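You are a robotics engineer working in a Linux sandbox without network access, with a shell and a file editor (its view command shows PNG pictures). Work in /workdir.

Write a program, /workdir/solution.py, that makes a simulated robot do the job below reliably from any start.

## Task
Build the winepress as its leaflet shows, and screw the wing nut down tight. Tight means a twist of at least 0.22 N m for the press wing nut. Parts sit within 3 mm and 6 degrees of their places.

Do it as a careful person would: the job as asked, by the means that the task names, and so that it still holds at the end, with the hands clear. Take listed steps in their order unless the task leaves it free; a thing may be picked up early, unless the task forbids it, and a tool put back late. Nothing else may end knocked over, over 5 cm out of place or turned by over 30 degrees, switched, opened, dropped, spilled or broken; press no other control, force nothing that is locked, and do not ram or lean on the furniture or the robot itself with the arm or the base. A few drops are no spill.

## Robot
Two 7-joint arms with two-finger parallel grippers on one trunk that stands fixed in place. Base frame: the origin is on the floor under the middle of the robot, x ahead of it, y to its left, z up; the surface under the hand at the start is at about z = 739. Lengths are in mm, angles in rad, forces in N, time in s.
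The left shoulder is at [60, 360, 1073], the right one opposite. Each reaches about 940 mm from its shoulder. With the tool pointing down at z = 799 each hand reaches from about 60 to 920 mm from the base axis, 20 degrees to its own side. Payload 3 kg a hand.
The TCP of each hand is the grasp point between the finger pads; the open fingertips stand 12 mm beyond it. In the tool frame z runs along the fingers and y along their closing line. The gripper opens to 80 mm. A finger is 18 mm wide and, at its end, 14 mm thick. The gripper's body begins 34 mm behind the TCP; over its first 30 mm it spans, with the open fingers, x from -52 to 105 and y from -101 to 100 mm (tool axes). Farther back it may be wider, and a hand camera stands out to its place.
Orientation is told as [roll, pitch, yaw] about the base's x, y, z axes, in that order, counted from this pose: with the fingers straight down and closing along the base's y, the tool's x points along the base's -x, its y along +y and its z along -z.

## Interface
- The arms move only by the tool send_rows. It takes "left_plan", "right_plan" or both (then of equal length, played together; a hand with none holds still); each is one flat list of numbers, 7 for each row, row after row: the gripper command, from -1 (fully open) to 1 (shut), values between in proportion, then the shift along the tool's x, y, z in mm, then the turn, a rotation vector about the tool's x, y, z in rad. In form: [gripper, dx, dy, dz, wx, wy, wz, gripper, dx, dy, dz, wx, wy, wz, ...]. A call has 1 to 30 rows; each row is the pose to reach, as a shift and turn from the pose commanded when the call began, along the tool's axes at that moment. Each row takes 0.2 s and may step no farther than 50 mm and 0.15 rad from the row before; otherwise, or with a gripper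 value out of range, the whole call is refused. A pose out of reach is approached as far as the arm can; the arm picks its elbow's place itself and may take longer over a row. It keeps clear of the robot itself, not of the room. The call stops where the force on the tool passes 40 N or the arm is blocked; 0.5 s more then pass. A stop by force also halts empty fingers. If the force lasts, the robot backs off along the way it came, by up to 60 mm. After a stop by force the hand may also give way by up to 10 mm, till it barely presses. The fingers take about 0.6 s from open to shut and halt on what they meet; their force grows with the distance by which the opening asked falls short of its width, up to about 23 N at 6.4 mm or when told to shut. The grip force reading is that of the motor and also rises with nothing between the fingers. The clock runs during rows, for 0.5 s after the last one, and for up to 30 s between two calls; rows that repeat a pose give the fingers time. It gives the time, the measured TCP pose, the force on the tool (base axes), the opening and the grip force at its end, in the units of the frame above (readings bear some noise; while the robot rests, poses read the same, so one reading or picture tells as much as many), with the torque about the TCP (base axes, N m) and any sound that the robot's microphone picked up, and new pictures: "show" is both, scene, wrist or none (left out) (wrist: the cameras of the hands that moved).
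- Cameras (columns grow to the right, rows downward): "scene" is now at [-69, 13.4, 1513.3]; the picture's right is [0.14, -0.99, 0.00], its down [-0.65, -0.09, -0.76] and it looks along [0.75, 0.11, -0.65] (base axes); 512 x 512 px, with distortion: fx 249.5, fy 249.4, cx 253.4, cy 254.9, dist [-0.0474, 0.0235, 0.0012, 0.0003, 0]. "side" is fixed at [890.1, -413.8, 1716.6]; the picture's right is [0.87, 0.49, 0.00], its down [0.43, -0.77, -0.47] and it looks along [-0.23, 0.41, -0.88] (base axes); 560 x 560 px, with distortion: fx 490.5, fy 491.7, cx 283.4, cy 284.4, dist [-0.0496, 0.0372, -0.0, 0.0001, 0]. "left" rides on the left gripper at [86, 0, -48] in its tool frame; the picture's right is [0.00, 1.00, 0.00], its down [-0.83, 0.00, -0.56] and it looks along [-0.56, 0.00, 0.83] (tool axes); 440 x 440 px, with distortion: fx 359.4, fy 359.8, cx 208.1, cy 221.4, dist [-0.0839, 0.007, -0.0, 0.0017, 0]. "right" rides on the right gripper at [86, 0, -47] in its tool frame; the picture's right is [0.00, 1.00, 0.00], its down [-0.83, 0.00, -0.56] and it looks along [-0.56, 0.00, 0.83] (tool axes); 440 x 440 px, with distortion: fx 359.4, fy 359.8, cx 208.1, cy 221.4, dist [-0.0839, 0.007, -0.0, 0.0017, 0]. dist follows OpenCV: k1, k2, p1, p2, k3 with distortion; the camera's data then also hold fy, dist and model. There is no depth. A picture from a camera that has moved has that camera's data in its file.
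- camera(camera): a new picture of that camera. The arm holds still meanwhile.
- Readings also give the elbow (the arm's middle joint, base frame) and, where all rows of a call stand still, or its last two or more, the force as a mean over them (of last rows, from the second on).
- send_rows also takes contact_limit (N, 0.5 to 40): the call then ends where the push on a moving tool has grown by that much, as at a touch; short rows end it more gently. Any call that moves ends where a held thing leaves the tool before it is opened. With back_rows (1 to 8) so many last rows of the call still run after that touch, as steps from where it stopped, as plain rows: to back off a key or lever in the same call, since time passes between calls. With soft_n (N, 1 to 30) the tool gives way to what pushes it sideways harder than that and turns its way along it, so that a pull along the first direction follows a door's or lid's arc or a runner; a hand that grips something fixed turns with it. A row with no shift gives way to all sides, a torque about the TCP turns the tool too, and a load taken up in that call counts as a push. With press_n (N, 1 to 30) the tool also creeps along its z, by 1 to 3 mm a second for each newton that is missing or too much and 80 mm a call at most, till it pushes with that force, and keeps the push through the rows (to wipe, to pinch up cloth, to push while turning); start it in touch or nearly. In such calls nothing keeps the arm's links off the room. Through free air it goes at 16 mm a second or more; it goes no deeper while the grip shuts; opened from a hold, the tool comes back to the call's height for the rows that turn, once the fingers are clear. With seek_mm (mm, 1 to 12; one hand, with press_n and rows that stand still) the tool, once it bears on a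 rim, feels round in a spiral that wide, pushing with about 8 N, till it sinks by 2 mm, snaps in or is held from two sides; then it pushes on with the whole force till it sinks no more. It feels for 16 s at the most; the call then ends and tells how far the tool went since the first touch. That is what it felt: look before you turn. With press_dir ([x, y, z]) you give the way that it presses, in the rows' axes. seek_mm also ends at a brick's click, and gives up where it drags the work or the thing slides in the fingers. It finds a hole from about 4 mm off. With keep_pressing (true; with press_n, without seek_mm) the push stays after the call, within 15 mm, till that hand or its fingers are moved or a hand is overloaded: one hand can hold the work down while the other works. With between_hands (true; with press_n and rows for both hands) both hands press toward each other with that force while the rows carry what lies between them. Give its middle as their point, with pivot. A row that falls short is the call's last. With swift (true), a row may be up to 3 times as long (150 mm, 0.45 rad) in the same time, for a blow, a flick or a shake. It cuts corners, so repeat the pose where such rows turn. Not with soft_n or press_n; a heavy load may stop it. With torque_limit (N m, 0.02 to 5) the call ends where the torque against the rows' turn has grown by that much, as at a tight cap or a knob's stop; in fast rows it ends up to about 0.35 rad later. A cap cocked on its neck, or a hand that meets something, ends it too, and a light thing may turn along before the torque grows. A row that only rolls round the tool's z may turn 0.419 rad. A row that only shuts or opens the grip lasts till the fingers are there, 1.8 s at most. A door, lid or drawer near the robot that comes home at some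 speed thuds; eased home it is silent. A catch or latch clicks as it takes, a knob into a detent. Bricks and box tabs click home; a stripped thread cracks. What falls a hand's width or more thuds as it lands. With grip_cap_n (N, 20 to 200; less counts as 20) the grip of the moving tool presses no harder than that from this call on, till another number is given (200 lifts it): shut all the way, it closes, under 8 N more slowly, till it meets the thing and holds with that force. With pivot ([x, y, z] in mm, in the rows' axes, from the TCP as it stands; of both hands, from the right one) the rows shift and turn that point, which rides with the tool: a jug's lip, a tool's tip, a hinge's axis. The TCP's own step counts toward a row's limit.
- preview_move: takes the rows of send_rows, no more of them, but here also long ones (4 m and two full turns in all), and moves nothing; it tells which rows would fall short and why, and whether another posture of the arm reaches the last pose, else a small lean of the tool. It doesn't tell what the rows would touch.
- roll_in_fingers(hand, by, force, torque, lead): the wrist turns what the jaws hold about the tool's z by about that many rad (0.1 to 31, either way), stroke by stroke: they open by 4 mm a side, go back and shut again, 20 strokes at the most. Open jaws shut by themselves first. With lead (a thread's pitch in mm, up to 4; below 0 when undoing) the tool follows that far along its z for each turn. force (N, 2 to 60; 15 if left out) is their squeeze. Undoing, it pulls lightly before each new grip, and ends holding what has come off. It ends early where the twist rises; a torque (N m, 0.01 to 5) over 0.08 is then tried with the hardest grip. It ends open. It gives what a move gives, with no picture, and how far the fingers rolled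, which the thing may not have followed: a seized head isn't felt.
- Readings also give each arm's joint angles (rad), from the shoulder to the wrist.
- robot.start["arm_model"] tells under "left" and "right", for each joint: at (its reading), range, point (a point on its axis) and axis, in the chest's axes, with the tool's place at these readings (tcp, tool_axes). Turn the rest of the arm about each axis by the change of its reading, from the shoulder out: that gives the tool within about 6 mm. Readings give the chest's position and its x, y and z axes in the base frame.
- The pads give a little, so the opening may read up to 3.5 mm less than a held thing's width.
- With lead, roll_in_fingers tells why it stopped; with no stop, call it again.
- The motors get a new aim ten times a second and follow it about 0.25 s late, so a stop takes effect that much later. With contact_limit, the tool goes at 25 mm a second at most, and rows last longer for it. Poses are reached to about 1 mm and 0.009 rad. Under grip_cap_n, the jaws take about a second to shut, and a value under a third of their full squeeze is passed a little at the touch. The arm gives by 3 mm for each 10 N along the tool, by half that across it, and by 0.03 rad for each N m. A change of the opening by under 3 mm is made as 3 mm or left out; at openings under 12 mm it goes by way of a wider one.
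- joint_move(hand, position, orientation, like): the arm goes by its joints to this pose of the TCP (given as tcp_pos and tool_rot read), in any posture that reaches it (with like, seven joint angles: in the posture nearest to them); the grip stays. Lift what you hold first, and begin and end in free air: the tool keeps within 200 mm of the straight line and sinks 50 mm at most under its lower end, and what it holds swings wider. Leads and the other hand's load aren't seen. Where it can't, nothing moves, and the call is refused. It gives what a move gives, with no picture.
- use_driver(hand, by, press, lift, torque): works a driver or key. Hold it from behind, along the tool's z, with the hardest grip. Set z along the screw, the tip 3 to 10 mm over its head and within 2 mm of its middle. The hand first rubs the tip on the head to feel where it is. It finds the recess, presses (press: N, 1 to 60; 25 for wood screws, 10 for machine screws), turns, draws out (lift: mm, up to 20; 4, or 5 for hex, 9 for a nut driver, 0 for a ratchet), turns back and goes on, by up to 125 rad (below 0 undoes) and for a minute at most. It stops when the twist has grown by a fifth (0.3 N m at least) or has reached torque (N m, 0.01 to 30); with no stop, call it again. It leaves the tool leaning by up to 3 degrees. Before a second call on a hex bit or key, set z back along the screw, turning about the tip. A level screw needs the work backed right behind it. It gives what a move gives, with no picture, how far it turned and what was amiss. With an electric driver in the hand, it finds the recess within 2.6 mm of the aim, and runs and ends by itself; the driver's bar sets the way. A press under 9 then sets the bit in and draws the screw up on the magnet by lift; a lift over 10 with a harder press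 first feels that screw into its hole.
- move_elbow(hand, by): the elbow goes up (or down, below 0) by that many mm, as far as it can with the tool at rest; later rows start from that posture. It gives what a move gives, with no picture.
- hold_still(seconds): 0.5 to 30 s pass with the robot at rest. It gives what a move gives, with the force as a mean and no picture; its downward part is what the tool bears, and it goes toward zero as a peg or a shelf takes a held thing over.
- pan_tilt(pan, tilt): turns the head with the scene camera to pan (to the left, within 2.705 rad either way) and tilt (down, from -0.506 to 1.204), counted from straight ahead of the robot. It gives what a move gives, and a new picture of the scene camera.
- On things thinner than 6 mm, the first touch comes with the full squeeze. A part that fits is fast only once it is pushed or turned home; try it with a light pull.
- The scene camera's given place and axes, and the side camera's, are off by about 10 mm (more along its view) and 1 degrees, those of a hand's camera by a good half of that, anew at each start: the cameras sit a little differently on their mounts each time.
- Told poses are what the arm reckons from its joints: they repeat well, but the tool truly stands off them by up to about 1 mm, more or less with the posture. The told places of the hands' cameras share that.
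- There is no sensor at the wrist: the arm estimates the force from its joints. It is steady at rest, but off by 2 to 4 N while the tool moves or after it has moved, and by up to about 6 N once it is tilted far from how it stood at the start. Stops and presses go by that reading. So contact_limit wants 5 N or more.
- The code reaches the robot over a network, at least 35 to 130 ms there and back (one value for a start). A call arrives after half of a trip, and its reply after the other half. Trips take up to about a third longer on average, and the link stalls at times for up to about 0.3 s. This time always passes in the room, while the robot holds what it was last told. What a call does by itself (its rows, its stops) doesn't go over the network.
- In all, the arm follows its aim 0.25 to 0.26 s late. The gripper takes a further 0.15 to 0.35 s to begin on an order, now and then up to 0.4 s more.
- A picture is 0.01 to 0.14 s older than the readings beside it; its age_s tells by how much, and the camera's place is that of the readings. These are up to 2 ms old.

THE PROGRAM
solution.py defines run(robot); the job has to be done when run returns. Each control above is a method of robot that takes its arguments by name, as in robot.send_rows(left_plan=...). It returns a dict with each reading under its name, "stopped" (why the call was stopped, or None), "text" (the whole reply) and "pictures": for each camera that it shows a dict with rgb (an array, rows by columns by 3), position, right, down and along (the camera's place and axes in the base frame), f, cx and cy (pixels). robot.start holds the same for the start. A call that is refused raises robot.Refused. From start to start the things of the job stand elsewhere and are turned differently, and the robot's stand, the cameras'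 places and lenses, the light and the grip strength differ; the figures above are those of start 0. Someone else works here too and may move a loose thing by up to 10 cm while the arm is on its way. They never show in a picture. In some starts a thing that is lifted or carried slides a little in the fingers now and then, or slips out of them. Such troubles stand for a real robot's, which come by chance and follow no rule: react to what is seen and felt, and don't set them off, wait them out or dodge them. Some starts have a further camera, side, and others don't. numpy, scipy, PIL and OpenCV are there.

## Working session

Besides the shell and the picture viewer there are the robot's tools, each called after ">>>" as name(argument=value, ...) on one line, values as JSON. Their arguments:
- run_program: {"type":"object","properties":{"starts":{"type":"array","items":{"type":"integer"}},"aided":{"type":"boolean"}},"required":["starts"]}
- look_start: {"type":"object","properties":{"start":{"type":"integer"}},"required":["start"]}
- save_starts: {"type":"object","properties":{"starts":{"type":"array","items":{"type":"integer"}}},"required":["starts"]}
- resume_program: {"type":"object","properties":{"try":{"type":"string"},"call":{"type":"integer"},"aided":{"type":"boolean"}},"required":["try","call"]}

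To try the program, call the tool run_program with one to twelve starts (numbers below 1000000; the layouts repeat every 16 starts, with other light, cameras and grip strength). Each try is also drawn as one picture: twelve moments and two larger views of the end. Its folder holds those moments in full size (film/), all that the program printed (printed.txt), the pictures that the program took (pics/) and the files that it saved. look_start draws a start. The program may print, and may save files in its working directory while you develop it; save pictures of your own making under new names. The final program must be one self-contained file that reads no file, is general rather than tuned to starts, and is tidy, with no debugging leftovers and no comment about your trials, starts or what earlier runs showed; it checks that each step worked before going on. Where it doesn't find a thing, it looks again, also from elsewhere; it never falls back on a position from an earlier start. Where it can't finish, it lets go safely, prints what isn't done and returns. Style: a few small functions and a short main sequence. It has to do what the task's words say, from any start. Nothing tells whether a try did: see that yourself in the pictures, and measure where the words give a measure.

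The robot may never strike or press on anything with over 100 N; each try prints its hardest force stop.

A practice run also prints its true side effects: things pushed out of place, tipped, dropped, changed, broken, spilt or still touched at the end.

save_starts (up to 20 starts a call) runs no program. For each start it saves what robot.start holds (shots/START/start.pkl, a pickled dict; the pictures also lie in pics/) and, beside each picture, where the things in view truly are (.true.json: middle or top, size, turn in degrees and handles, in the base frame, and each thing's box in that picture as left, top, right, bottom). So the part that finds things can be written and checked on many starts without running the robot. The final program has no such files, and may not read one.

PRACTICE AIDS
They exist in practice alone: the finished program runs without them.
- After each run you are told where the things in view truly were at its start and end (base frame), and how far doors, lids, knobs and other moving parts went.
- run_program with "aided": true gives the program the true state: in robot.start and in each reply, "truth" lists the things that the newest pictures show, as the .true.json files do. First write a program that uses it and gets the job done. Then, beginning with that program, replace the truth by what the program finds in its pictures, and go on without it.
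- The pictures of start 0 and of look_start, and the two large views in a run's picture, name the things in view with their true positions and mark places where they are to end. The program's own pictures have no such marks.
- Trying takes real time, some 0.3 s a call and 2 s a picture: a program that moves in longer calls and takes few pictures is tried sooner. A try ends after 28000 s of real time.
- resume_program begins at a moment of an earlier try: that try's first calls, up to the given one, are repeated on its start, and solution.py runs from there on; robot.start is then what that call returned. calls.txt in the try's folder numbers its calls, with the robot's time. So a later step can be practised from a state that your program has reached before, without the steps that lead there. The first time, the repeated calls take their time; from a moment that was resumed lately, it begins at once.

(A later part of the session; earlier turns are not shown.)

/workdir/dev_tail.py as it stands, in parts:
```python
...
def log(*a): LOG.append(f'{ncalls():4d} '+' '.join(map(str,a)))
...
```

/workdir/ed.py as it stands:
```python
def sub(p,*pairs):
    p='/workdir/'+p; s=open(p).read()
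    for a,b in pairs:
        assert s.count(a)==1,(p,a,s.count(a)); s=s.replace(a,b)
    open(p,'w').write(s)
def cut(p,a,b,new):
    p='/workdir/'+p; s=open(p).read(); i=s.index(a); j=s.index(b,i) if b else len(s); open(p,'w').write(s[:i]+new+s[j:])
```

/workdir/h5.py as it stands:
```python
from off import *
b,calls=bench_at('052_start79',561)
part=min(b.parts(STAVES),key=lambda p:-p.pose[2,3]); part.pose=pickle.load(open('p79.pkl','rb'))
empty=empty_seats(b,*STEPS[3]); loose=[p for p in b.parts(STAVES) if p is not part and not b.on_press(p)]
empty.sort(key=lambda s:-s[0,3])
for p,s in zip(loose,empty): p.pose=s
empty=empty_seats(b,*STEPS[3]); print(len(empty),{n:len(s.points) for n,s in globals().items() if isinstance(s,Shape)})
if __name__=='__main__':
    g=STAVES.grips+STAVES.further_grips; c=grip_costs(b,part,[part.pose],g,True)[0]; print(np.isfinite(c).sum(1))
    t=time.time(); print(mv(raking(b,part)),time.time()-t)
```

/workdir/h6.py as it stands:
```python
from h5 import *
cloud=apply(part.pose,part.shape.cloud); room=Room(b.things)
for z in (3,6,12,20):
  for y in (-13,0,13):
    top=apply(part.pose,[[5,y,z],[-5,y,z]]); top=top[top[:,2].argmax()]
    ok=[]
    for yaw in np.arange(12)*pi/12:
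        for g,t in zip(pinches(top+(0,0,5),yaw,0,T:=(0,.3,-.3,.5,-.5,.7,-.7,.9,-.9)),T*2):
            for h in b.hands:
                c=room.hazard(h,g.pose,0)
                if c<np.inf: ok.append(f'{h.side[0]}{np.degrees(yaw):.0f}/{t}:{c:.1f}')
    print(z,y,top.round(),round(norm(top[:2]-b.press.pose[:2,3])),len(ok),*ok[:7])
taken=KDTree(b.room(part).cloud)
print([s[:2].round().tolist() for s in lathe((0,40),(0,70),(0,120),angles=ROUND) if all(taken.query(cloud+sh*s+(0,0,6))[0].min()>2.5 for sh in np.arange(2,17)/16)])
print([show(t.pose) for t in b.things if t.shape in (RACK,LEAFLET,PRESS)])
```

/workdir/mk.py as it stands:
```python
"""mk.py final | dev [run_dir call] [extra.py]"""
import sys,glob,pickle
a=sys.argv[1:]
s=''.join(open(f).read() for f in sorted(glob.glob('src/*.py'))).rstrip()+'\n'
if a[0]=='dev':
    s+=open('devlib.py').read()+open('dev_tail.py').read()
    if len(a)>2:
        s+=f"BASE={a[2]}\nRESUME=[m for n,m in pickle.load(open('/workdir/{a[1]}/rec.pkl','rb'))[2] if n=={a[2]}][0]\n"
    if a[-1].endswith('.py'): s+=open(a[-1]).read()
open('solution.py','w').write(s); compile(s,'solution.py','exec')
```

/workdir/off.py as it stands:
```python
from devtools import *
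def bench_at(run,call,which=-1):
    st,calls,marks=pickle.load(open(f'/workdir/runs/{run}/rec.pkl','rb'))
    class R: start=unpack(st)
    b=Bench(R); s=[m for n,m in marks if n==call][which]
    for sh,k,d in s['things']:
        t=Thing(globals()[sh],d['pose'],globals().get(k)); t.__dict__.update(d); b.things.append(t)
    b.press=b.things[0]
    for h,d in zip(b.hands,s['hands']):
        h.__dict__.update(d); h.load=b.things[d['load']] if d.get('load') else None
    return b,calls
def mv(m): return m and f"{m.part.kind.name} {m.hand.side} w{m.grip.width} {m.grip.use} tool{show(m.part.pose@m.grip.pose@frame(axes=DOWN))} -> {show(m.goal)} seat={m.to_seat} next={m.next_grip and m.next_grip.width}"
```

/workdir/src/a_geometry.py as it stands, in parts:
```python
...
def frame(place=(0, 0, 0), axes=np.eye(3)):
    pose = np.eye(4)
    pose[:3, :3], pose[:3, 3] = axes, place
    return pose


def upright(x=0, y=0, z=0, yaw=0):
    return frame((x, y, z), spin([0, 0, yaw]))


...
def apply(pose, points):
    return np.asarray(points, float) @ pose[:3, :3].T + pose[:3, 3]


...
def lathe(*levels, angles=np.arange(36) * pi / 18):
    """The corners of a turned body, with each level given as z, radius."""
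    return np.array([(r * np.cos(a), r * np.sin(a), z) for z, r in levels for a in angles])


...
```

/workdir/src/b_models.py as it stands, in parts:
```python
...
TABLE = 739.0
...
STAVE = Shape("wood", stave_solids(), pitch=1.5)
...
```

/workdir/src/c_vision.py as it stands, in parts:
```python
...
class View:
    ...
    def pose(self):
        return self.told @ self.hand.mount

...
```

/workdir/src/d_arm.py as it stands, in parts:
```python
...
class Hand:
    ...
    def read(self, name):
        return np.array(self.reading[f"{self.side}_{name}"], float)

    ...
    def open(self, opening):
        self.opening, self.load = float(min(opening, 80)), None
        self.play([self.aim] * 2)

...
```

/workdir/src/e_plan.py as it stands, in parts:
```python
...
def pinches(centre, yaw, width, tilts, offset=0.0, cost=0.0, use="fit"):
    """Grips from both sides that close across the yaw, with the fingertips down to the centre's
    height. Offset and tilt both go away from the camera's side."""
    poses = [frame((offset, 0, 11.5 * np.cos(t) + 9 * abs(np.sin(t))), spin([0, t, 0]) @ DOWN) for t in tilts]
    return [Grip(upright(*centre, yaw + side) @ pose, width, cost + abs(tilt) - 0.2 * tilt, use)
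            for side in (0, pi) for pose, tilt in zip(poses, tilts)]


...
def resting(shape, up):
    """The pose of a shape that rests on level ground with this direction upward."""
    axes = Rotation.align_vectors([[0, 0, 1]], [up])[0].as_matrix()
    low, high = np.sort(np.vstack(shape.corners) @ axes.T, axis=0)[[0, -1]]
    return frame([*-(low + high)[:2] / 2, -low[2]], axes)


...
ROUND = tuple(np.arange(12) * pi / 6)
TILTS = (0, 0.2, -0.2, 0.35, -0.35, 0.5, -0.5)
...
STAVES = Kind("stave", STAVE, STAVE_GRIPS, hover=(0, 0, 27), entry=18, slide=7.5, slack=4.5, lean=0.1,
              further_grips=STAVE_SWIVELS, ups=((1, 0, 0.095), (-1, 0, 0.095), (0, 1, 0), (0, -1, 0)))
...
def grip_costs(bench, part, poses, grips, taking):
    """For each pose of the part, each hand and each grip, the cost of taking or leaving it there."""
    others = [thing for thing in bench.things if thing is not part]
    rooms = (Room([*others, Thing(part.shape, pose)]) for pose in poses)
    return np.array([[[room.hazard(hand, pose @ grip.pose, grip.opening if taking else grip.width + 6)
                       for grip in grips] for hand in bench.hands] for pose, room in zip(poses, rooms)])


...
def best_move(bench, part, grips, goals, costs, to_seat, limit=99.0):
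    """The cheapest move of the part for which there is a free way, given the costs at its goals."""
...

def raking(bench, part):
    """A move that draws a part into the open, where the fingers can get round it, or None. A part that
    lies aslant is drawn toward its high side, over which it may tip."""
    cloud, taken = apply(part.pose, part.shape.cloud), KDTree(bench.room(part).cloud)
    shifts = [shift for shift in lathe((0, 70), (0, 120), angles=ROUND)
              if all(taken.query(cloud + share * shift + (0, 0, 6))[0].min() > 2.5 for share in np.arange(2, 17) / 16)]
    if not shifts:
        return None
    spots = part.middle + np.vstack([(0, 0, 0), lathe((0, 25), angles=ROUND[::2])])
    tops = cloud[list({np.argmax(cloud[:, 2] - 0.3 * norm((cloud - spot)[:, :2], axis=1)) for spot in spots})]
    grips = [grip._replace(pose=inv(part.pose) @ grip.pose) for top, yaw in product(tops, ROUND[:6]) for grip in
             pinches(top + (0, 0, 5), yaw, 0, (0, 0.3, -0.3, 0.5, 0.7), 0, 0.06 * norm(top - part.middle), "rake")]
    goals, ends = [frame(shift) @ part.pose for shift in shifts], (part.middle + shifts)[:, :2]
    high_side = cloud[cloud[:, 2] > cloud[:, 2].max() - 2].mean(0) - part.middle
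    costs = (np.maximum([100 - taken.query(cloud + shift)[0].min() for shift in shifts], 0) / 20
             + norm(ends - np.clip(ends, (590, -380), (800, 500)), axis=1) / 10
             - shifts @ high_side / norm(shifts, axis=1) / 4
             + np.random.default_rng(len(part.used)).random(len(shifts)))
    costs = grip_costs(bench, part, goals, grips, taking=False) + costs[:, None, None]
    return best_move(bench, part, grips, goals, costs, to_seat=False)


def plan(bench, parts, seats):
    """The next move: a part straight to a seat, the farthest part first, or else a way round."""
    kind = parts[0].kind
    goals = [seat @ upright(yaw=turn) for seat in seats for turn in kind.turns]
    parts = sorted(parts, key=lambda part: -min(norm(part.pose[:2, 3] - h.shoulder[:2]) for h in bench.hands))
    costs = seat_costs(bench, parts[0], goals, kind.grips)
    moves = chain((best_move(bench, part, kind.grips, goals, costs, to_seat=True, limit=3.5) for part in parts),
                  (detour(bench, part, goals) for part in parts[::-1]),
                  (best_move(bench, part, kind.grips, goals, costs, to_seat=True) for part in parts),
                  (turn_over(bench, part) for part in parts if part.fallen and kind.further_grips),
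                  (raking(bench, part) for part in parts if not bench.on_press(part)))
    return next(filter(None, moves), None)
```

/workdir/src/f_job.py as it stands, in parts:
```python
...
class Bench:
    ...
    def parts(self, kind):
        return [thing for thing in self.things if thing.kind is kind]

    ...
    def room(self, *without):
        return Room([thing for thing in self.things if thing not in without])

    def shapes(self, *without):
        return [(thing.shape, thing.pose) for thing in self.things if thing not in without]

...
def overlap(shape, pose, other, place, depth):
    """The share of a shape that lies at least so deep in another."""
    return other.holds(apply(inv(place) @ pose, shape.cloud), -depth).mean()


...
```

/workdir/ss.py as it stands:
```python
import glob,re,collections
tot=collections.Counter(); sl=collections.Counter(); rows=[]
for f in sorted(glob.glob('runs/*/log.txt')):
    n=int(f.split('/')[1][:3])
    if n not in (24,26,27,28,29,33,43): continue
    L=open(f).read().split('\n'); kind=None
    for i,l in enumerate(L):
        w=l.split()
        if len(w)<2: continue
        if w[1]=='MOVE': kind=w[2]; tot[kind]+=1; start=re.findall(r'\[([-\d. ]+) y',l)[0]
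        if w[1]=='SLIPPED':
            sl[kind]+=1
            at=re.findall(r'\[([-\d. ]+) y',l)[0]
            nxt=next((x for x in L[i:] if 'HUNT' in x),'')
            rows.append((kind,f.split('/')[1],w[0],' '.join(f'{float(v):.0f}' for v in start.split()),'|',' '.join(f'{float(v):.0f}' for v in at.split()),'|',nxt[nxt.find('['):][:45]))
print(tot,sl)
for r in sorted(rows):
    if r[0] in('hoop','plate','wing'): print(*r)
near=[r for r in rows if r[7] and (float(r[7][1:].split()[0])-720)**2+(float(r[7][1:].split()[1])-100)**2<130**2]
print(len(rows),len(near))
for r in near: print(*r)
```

```bash
cd /workdir && sed -i 's/(24,26,27,28,29,33,43)/(18,21,24,26,27,28,29,33,43,52)/' ss.py && cat >> ss.py <<'E'
print()
for r in sorted(rows,key=lambda r:float(r[5].split()[2])):
    if r[0]=='stave': print(*r[1:])
E
python ss.py | awk 'f;/^$/{f=1}'
```

```text
028_start49 726 679 -83 749 | 678 -82 860 | [679.4 -83.3 749.9 y7 l0.1,-0.0] 18
029_start47 543 664 -94 749 | 663 -93 860 | [665.1 -94.5 749.3 y180 l0.1,0.1] 13
029_start57 643 628 -80 749 | 628 -80 860 | [626.0 -80.7 749.0 y175 l1.1,11.8] 17
026_start32 583 748 257 749 | 748 258 861 | [747.2 256.3 749.7 y-180 l-0.1,0.3] 14
028_start34 598 726 310 749 | 726 309 861 | [726.1 309.3 749.8 y-177 l0.2,0.0] 12
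029_start48 475 847 258 749 | 848 258 861 | [847.1 258.0 749.7 y180 l0.0,0.1] 20
029_start51 509 759 -100 749 | 759 -100 861 | [759.5 -100.8 748.7 y-179 l-0.0,0.0] 13
029_start56 458 798 -66 749 | 796 -67 861 | [797.4 -66.3 749.4 y-165 l0.0,0.1] 16
052_start79 476 778 275 749 | 778 274 861 | [777.6 274.5 749.6 y-9 l0.0,0.3] 19
021_start19 515 707 -102 749 | 707 -101 862 | [706.4 -101.0 751.7 y-1 l0.1,0.2] 10
029_start48 640 715 -97 749 | 715 -96 862 | [716.2 -96.3 748.9 y-177 l0.4,0.0] 12
024_start20 648 613 289 749 | 612 290 863 | [612.5 288.2 748.8 y-178 l0.0,-0.0] 10
024_start27 735 610 266 750 | 610 267 863 | [532.9 292.0 742.2 y-91 l-83.5,1.2] 11
029_start56 737 697 287 749 | 696 287 917 | [698.0 288.3 749.4 y-9 l0.1,0.1] 14
033_start60 367 855 296 749 | 855 297 942 | [855.3 296.1 748.9 y-173 l0.2,0.1] 15
024_start21 499 824 277 749 | 824 274 943 | [823.6 275.4 749.1 y172 l-0.1,0.3] 13
028_start34 415 865 -65 749 | 866 -66 948 | [1066.5 -75.4 822.0 y105 l14.7,-66.0] 5
027_start54 594 747 274 749 | 746 274 950 | [719.5 280.2 780.2 y66 l-106.0,37.7] 24
029_start34 644 626 304 749 | 625 305 952 | [625.5 304.3 749.6 y3 l0.1,0.1] 14
018_start19 336 855 288 750 | 856 288 967 | 
029_start55 367 855 -50 749 | 845 -41 974 | [848.0 -6.7 754.3 y-15 l-86.1,23.4] 16
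024_start20 365 730 -92 749 | 730 -91 992 | [730.0 -92.8 748.8 y174 l0.1,0.0] 12
033_start61 638 635 -92 749 | 635 -92 1004 | [635.8 -92.0 749.4 y8 l1.5,-12.0] 15
052_start72 685 654 -106 749 | 652 -105 1017 | [653.0 -107.5 749.0 y-164 l-1.5,5.2] 22
024_start23 502 758 -63 751 | 758 -64 1033 | [757.4 -62.0 749.5 y-171 l-0.0,0.0] 11
052_start79 561 712 -95 749 | 715 -71 1044 | [685.8 79.8 885.1 y178 l13.4,-12.8] 33
```

```bash
cd /workdir; cat > h7.py <<'E'
from h5 import *
import inspect as I
rng=np.random.default_rng(int(sys.argv[1])); src=open('src/e_plan.py').read(); src=src[src.index('def raking'):src.index('def plan(')]
exec(src.replace('def raking','def raking2').replace('lathe((0, 25), angles=ROUND[::2])','lathe((0, 25), (0, 50), angles=ROUND[::2])').replace('lathe((0, 70), (0, 120)','lathe((0, 40), (0, 70), (0, 120)').replace('(0, 0.3, -0.3, 0.5, 0.7)','(0, 0.3, -0.3, 0.5, -0.5, 0.7)'))
rest=resting(STAVE,(1,0,0.095)); n=0
while n<10:
    a=rng.uniform(-pi,pi); r=rng.uniform(85,135); P=upright(719+r*np.cos(a),99.5+r*np.sin(a),TABLE,rng.uniform(-pi,pi))@rest
    if any(overlap(STAVE,P,*o,0) for o in b.shapes(part)): continue
    part.pose=P; n+=1; ends=apply(P,[[0,0,0],[0,0,98]]); re=norm(ends[:,:2]-(719,99.5),axis=1).max()
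    g=STAVES.grips+STAVES.further_grips; c=np.isfinite(grip_costs(b,part,[P],g,True)).sum()
    print(f'bearing {np.degrees(a):.0f} r {r:.0f} end {re:.0f} grips {c}',*([] if c else [bool(raking(b,part)),bool(raking2(b,part))]),flush=True)
E
nproc; (timeout 560 python h7.py 1 > h7a.txt & timeout 560 python h7.py 2 > h7b.txt; wait); tail -n +2 -q h7a.txt h7b.txt
```

```text
2
bearing 162 r 101 end 149 grips 3
bearing -170 r 123 end 172 grips 12
bearing -61 r 124 end 173 grips 0 False True
bearing -79 r 109 end 133 grips 0 False True
bearing 166 r 121 end 166 grips 8
bearing 100 r 116 end 151 grips 0 False True
bearing -166 r 111 end 156 grips 0 False True
bearing -158 r 117 end 138 grips 0 True True
bearing -81 r 85 end 124 grips 0 False True
bearing -86 r 100 end 147 grips 0 False True
bearing -147 r 115 end 152 grips 2
bearing 57 r 113 end 162 grips 0 False True
bearing -24 r 118 end 167 grips 0 False False
bearing 48 r 133 end 180 grips 0 True True
bearing -39 r 94 end 142 grips 0 False False
bearing 4 r 130 end 143 grips 0 False False
bearing -65 r 131 end 164 grips 0 True True
bearing 70 r 90 end 134 grips 0 False True
bearing -22 r 130 end 158 grips 0 False False
```

```bash
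cd /workdir && python - <<'E'
from ed import *
cut('src/e_plan.py','def raking','def plan(','''def fingertip_grips(bench, part):
    """The ways in which shut fingers can get to rest on a part's top."""
    cloud = apply(part.pose, part.shape.cloud)
    spots = part.middle + np.vstack([(0, 0, 0), lathe((0, 25), (0, 50), angles=ROUND[::2])])
    tops = cloud[list({np.argmax(cloud[:, 2] - 0.3 * norm((cloud - spot)[:, :2], axis=1)) for spot in spots})]
    grips = [grip._replace(pose=inv(part.pose) @ grip.pose) for top, yaw in product(tops, ROUND[:6]) for grip in
             pinches(top + (0, 0, 5), yaw, 0, (*TILTS, 0.7), 0, 0.06 * norm(top - part.middle), "rake")]
    costs = grip_costs(bench, part, [part.pose], grips, taking=True)[0].min(0)
    return [grip for grip, cost in zip(grips, costs) if cost < np.inf]


def raking(bench, part):
    """A move that draws a part into the open, where the fingers can get round it, or None. A part that
    lies aslant is drawn toward its high side, over which it may tip."""
    cloud, taken = apply(part.pose, part.shape.cloud), KDTree(bench.room(part).cloud)
    shifts = [shift for shift in lathe((0, 40), (0, 70), (0, 120), angles=ROUND)
              if all(taken.query(cloud + share * shift + (0, 0, 6))[0].min() > 2.5 for share in np.arange(2, 17) / 16)]
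    grips = fingertip_grips(bench, part)
    if not (shifts and grips):
        return None
    goals, ends = [frame(shift) @ part.pose for shift in shifts], (part.middle + shifts)[:, :2]
    high_side = cloud[cloud[:, 2] > cloud[:, 2].max() - 2].mean(0) - part.middle
    costs = (np.maximum([100 - taken.query(cloud + shift)[0].min() for shift in shifts], 0) / 20
             + norm(ends - np.clip(ends, (590, -380), (800, 500)), axis=1) / 10
             - shifts @ high_side / norm(shifts, axis=1) / 4
             + np.random.default_rng(len(part.used)).random(len(shifts)))
    costs = grip_costs(bench, part, goals, grips, taking=False) + costs[:, None, None]
    return best_move(bench, part, grips, goals, costs, to_seat=False)


''')
E
cat > h8.py <<'E'
from h5 import *
rng=np.random.default_rng(int(sys.argv[1]))
rest=resting(STAVE,(1,0,0.095)); n=0
while n<10:
    a=rng.uniform(-pi,pi); r=rng.uniform(85,135); P=upright(719+r*np.cos(a),99.5+r*np.sin(a),TABLE,rng.uniform(-pi,pi))@rest
    if any(overlap(STAVE,P,*o,0) for o in b.shapes(part)): continue
    part.pose=P; n+=1; t=time.time(); m=raking(b,part)
    print(f'bearing {np.degrees(a):.0f} r {r:.0f}',m and (m.hand.side,(m.goal-P)[:2,3].round(),(m.part.pose@m.grip.pose)[:3,3].round()),round(time.time()-t),flush=True)
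if sys.argv[1]=='1':
    b,calls=bench_at('052_start79',561); part=min(b.parts(STAVES),key=lambda p:-p.pose[2,3]); part.pose=pickle.load(open('p79.pkl','rb')); print('79',mv(raking(b,part)))
E
(timeout 560 python h8.py 1 > h7a.txt & timeout 560 python h8.py 2 > h7b.txt; wait); tail -n +2 -q h7a.txt h7b.txt; grep -l "^ *[0-9]* RAKE" runs/*/log.txt
```

```text
bearing 162 r 101 ('left', array([-35.,  20.]), array([611., 141., 780.])) 22
bearing -170 r 123 ('left', array([-20., -35.]), array([583.,  78., 779.])) 36
bearing -61 r 124 ('right', array([-20.,  35.]), array([805., -53., 768.])) 4
bearing -79 r 109 ('right', array([ 35., -20.]), array([752., -12., 780.])) 5
bearing 166 r 121 ('left', array([-20., -35.]), array([586., 127., 779.])) 27
bearing 100 r 116 ('left', array([40.,  0.]), array([710., 210., 780.])) 4
bearing -166 r 111 ('left', array([-20.,  35.]), array([579.,  98., 775.])) 17
bearing -158 r 117 ('left', array([  0., -40.]), array([616.,  46., 780.])) 17
bearing -81 r 85 ('right', array([-35., -20.]), array([708., -28., 773.])) 6
bearing 167 r 93 ('right', array([-35.,  20.]), array([594., 141., 775.])) 15
79 None
bearing -86 r 100 ('right', array([70.,  0.]), array([730., -15., 780.])) 10
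bearing -147 r 115 ('left', array([-20., -35.]), array([621.,  27., 779.])) 21
bearing 57 r 113 ('left', array([ 35., -20.]), array([806., 236., 775.])) 5
bearing -24 r 118 None 2
bearing 48 r 133 ('left', array([-20., -35.]), array([834., 241., 768.])) 4
bearing -39 r 94 None 3
bearing 4 r 130 None 1
bearing -65 r 131 ('right', array([-70.,   0.]), array([764., -17., 780.])) 6
bearing 70 r 90 ('left', array([40.,  0.]), array([772., 222., 775.])) 6
bearing -22 r 130 None 1
runs/034_start66/log.txt
runs/036_start66/log.txt
runs/037_start68/log.txt
```

```bash
cd /workdir && python - <<'E'
from ed import *
sub('src/e_plan.py',
('''             + norm(ends - np.clip(ends, (590, -380), (800, 500)), axis=1) / 10
''','''             + norm(ends - np.clip(ends, (590, -380), (800, 500)), axis=1) / 10
             + np.maximum(190 - norm(ends - bench.press.pose[:2, 3], axis=1), 0) / 4
'''))
E
cat > h9.py <<'E'
from off import *
import re
for run in ('034_start66','036_start66','037_start68'):
    L=open(f'runs/{run}/log.txt').read().split('\n')
    for i,l in enumerate(L):
        if ' RAKE' in l:
            m=[x for x in L[:i] if ' MOVE' in x][-1]; c=int(m.split()[0]); b,_=bench_at(run,c)
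            at=np.array(re.findall(r'\[([-\d. ]+) y',m)[0].split(),float); p=min((t for t in b.things if t.kind),key=lambda t:norm(t.pose[:3,3]-at))
            k=raking(b,p); print(run,'was',np.array(re.findall(r'\[([-\d. ]+) y',m)[1].split(),float)[:2]-at[:2],'now',k and (k.goal-p.pose)[:2,3].round(),flush=True)
E
(timeout 560 python h8.py 1 > h7a.txt & (timeout 280 python h8.py 2 > h7b.txt; timeout 280 python h9.py); wait); tail -n +2 -q h7a.txt h7b.txt | sed 's/array//g' | grep -v None
```

```text
034_start66 was [ -60.  -103.9] now [ -60. -104.]
034_start66 was [ -60.  -103.9] now [-61. -35.]
034_start66 was [-60.7 -35. ] now [-61. -35.]
036_start66 was [-60.7 -35. ] now [-61. -35.]
bearing 162 r 101 ('right', ([-60., 104.]), ([611., 141., 780.])) 24
bearing -170 r 123 ('left', ([-61., -35.]), ([583.,  78., 779.])) 35
bearing -61 r 124 ('right', ([40.,  0.]), ([771., -38., 771.])) 7
bearing -79 r 109 ('right', ([ 61., -35.]), ([752., -12., 780.])) 6
bearing 166 r 121 ('left', ([-61.,  35.]), ([586., 127., 779.])) 26
bearing 100 r 116 ('left', ([40.,  0.]), ([710., 210., 780.])) 4
bearing -166 r 111 ('right', ([-60., 104.]), ([579.,  98., 775.])) 23
bearing -158 r 117 ('right', ([-35., -61.]), ([616.,  46., 780.])) 17
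bearing -81 r 85 ('right', ([-35., -20.]), ([708., -28., 773.])) 8
bearing 167 r 93 ('right', ([-60., 104.]), ([594., 141., 775.])) 12
bearing -86 r 100 ('right', ([70.,  0.]), ([730., -15., 780.])) 14
bearing -147 r 115 ('right', ([-61., -35.]), ([621.,  27., 779.])) 24
bearing 57 r 113 ('left', ([ 35., -20.]), ([806., 236., 775.])) 5
bearing 48 r 133 ('left', ([35., 61.]), ([804., 190., 780.])) 5
bearing -65 r 131 ('right', ([ 35., -20.]), ([764., -17., 780.])) 10
bearing 70 r 90 ('left', ([70.,  0.]), ([772., 222., 775.])) 7
```

```bash
cd /workdir && awk 'length>120' src/*.py; python mk.py final && wc -l solution.py && python -c "import ast;ast.parse(open('solution.py').read())" && grep -n "debug\|pickle\|open(" solution.py
```

```text
1803 solution.py
772:    def open(self, opening):
1296:    hand.open(80)
1403:    hand.open(grip.opening)
1429:    hand.open(hand.gap + 7 if hand.load else hand.opening)
1521:    taker.open(grip.opening)
1531:    leaver.open(leaver.gap + 10)
1566:    hand.open(0)
1757:        hand.open(grip.opening)
```

```bash
cd /workdir && cp solution.py old/solution_053.py && mkdir -p old/src_ctx10 && cp src/*.py old/src_ctx10/ && python -m pyflakes solution.py 2>&1 | head; head -30 solution.py; tail -70 solution.py
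```

```text
python3.13: No module named pyflakes
"""Builds the winepress from its parts and screws the wing nut down.

Things are found by fitting their known shapes to the edges in the hand cameras' pictures. Each
part is carried along a path that is checked against all else, and is looked at once it is placed.
Lengths are in mm, angles in rad; a pose is a 4 x 4 matrix in the base frame.
"""
from contextlib import suppress
from functools import cache
from itertools import chain, product
from typing import NamedTuple

import cv2
import numpy as np
from numpy import pi
from numpy.linalg import inv, norm
from scipy.spatial import ConvexHull, KDTree
from scipy.spatial.transform import Rotation

# ------------------------------------------------------------------------------------------ poses

DOWN = np.diag([-1.0, 1.0, -1.0])


def spin(vector):
    return Rotation.from_rotvec(vector).as_matrix()


def twist(pose):
    return Rotation.from_matrix(pose[:3, :3]).as_rotvec()

    angles = np.linspace(0, hand.wrist_turn(start) + 1.7, 91 if slowly else 31)
    stages = np.reshape([start @ nudge([0, 0, PITCH * a / (2 * pi), 0, 0, a]) for a in angles[1:]], (-1, 30, 4, 4))
    if not any(hand.play(stage, torque_limit=0.45) or hand.read("torque")[2] > 0.35 for stage in stages):
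        return False
    twists = [0.0] * 3
    for _ in range(28):
        hand.play([hand.aim @ upright(yaw=0.04)] * 2)
        twists.append(hand.read("torque")[2])
        if np.mean(twists[-4:]) > TIGHT:
            return True
    return False


def turn_nut(bench, nut):
    """Turns the nut, which is on the spindle, stroke by stroke; tells whether it got tight."""
    grip = NUT_GRIPS[0]
    hand = max(bench.hands, key=lambda hand: hand.spare_reach(nut.pose @ grip.pose))
    bench.ready(hand)
    bench.travel(hand, raised(stroke_start(bench, hand, nut) @ grip.pose, LOOK_HEIGHT))
    shift = inspect(bench, hand, nut)
    for _ in range(24):
        nut.pose = stroke_start(bench, hand, nut)
        height, nut.pose = nut.pose[2, 3] - bench.press.pose[2, 3] - NUT_DOWN, shift @ nut.pose
        hand.open(grip.opening)
        hand.move(raised(nut.pose @ grip.pose, 30))
        close_on(hand, nut, grip)
        tight = half_turn(hand, slowly=height < 2)
        let_go(hand)
        nut.pose = inv(shift) @ nut.pose
        if tight:
            return height < 3
        shift = inspect(bench, hand, nut)
    return False


def screw_down(bench):
    """Sets the nut on the spindle and screws it down tight."""
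    for _, nut in product(range(3), bench.parts(NUTS)):
        if norm((nut.pose - bench.press.pose)[:2, 3]) > 5:
            fill(bench, *STEPS[-1])
        if try_to(turn_nut, bench, nut):
            return
    raise Trouble("the wing nut is not screwed down tight")


def withdraw(bench):
    """Leaves nothing in the fingers and takes both hands away."""
    with suppress(Trouble):
        empty_hands(bench)
    for hand in bench.hands:
        with suppress(Trouble):
            if hand.load:
                hand.ease(raised(hand.aim, TABLE + 15 - hand.aim[2, 3]))
                let_go(hand)
            bench.park(hand)


def run(robot):
    bench = Bench(robot)
    try:
        survey(bench)
        for count in (3, 4, 6):
            build(bench, STEPS[:count])
        screw_down(bench)
        if not still_built(bench, STEPS[:-1]):
            raise Trouble("a part has come out of its place")
        print("The winepress is built and its wing nut is tight.")
    except Trouble as trouble:
        print(f"The winepress is not finished: {trouble}.")
    withdraw(bench)
```

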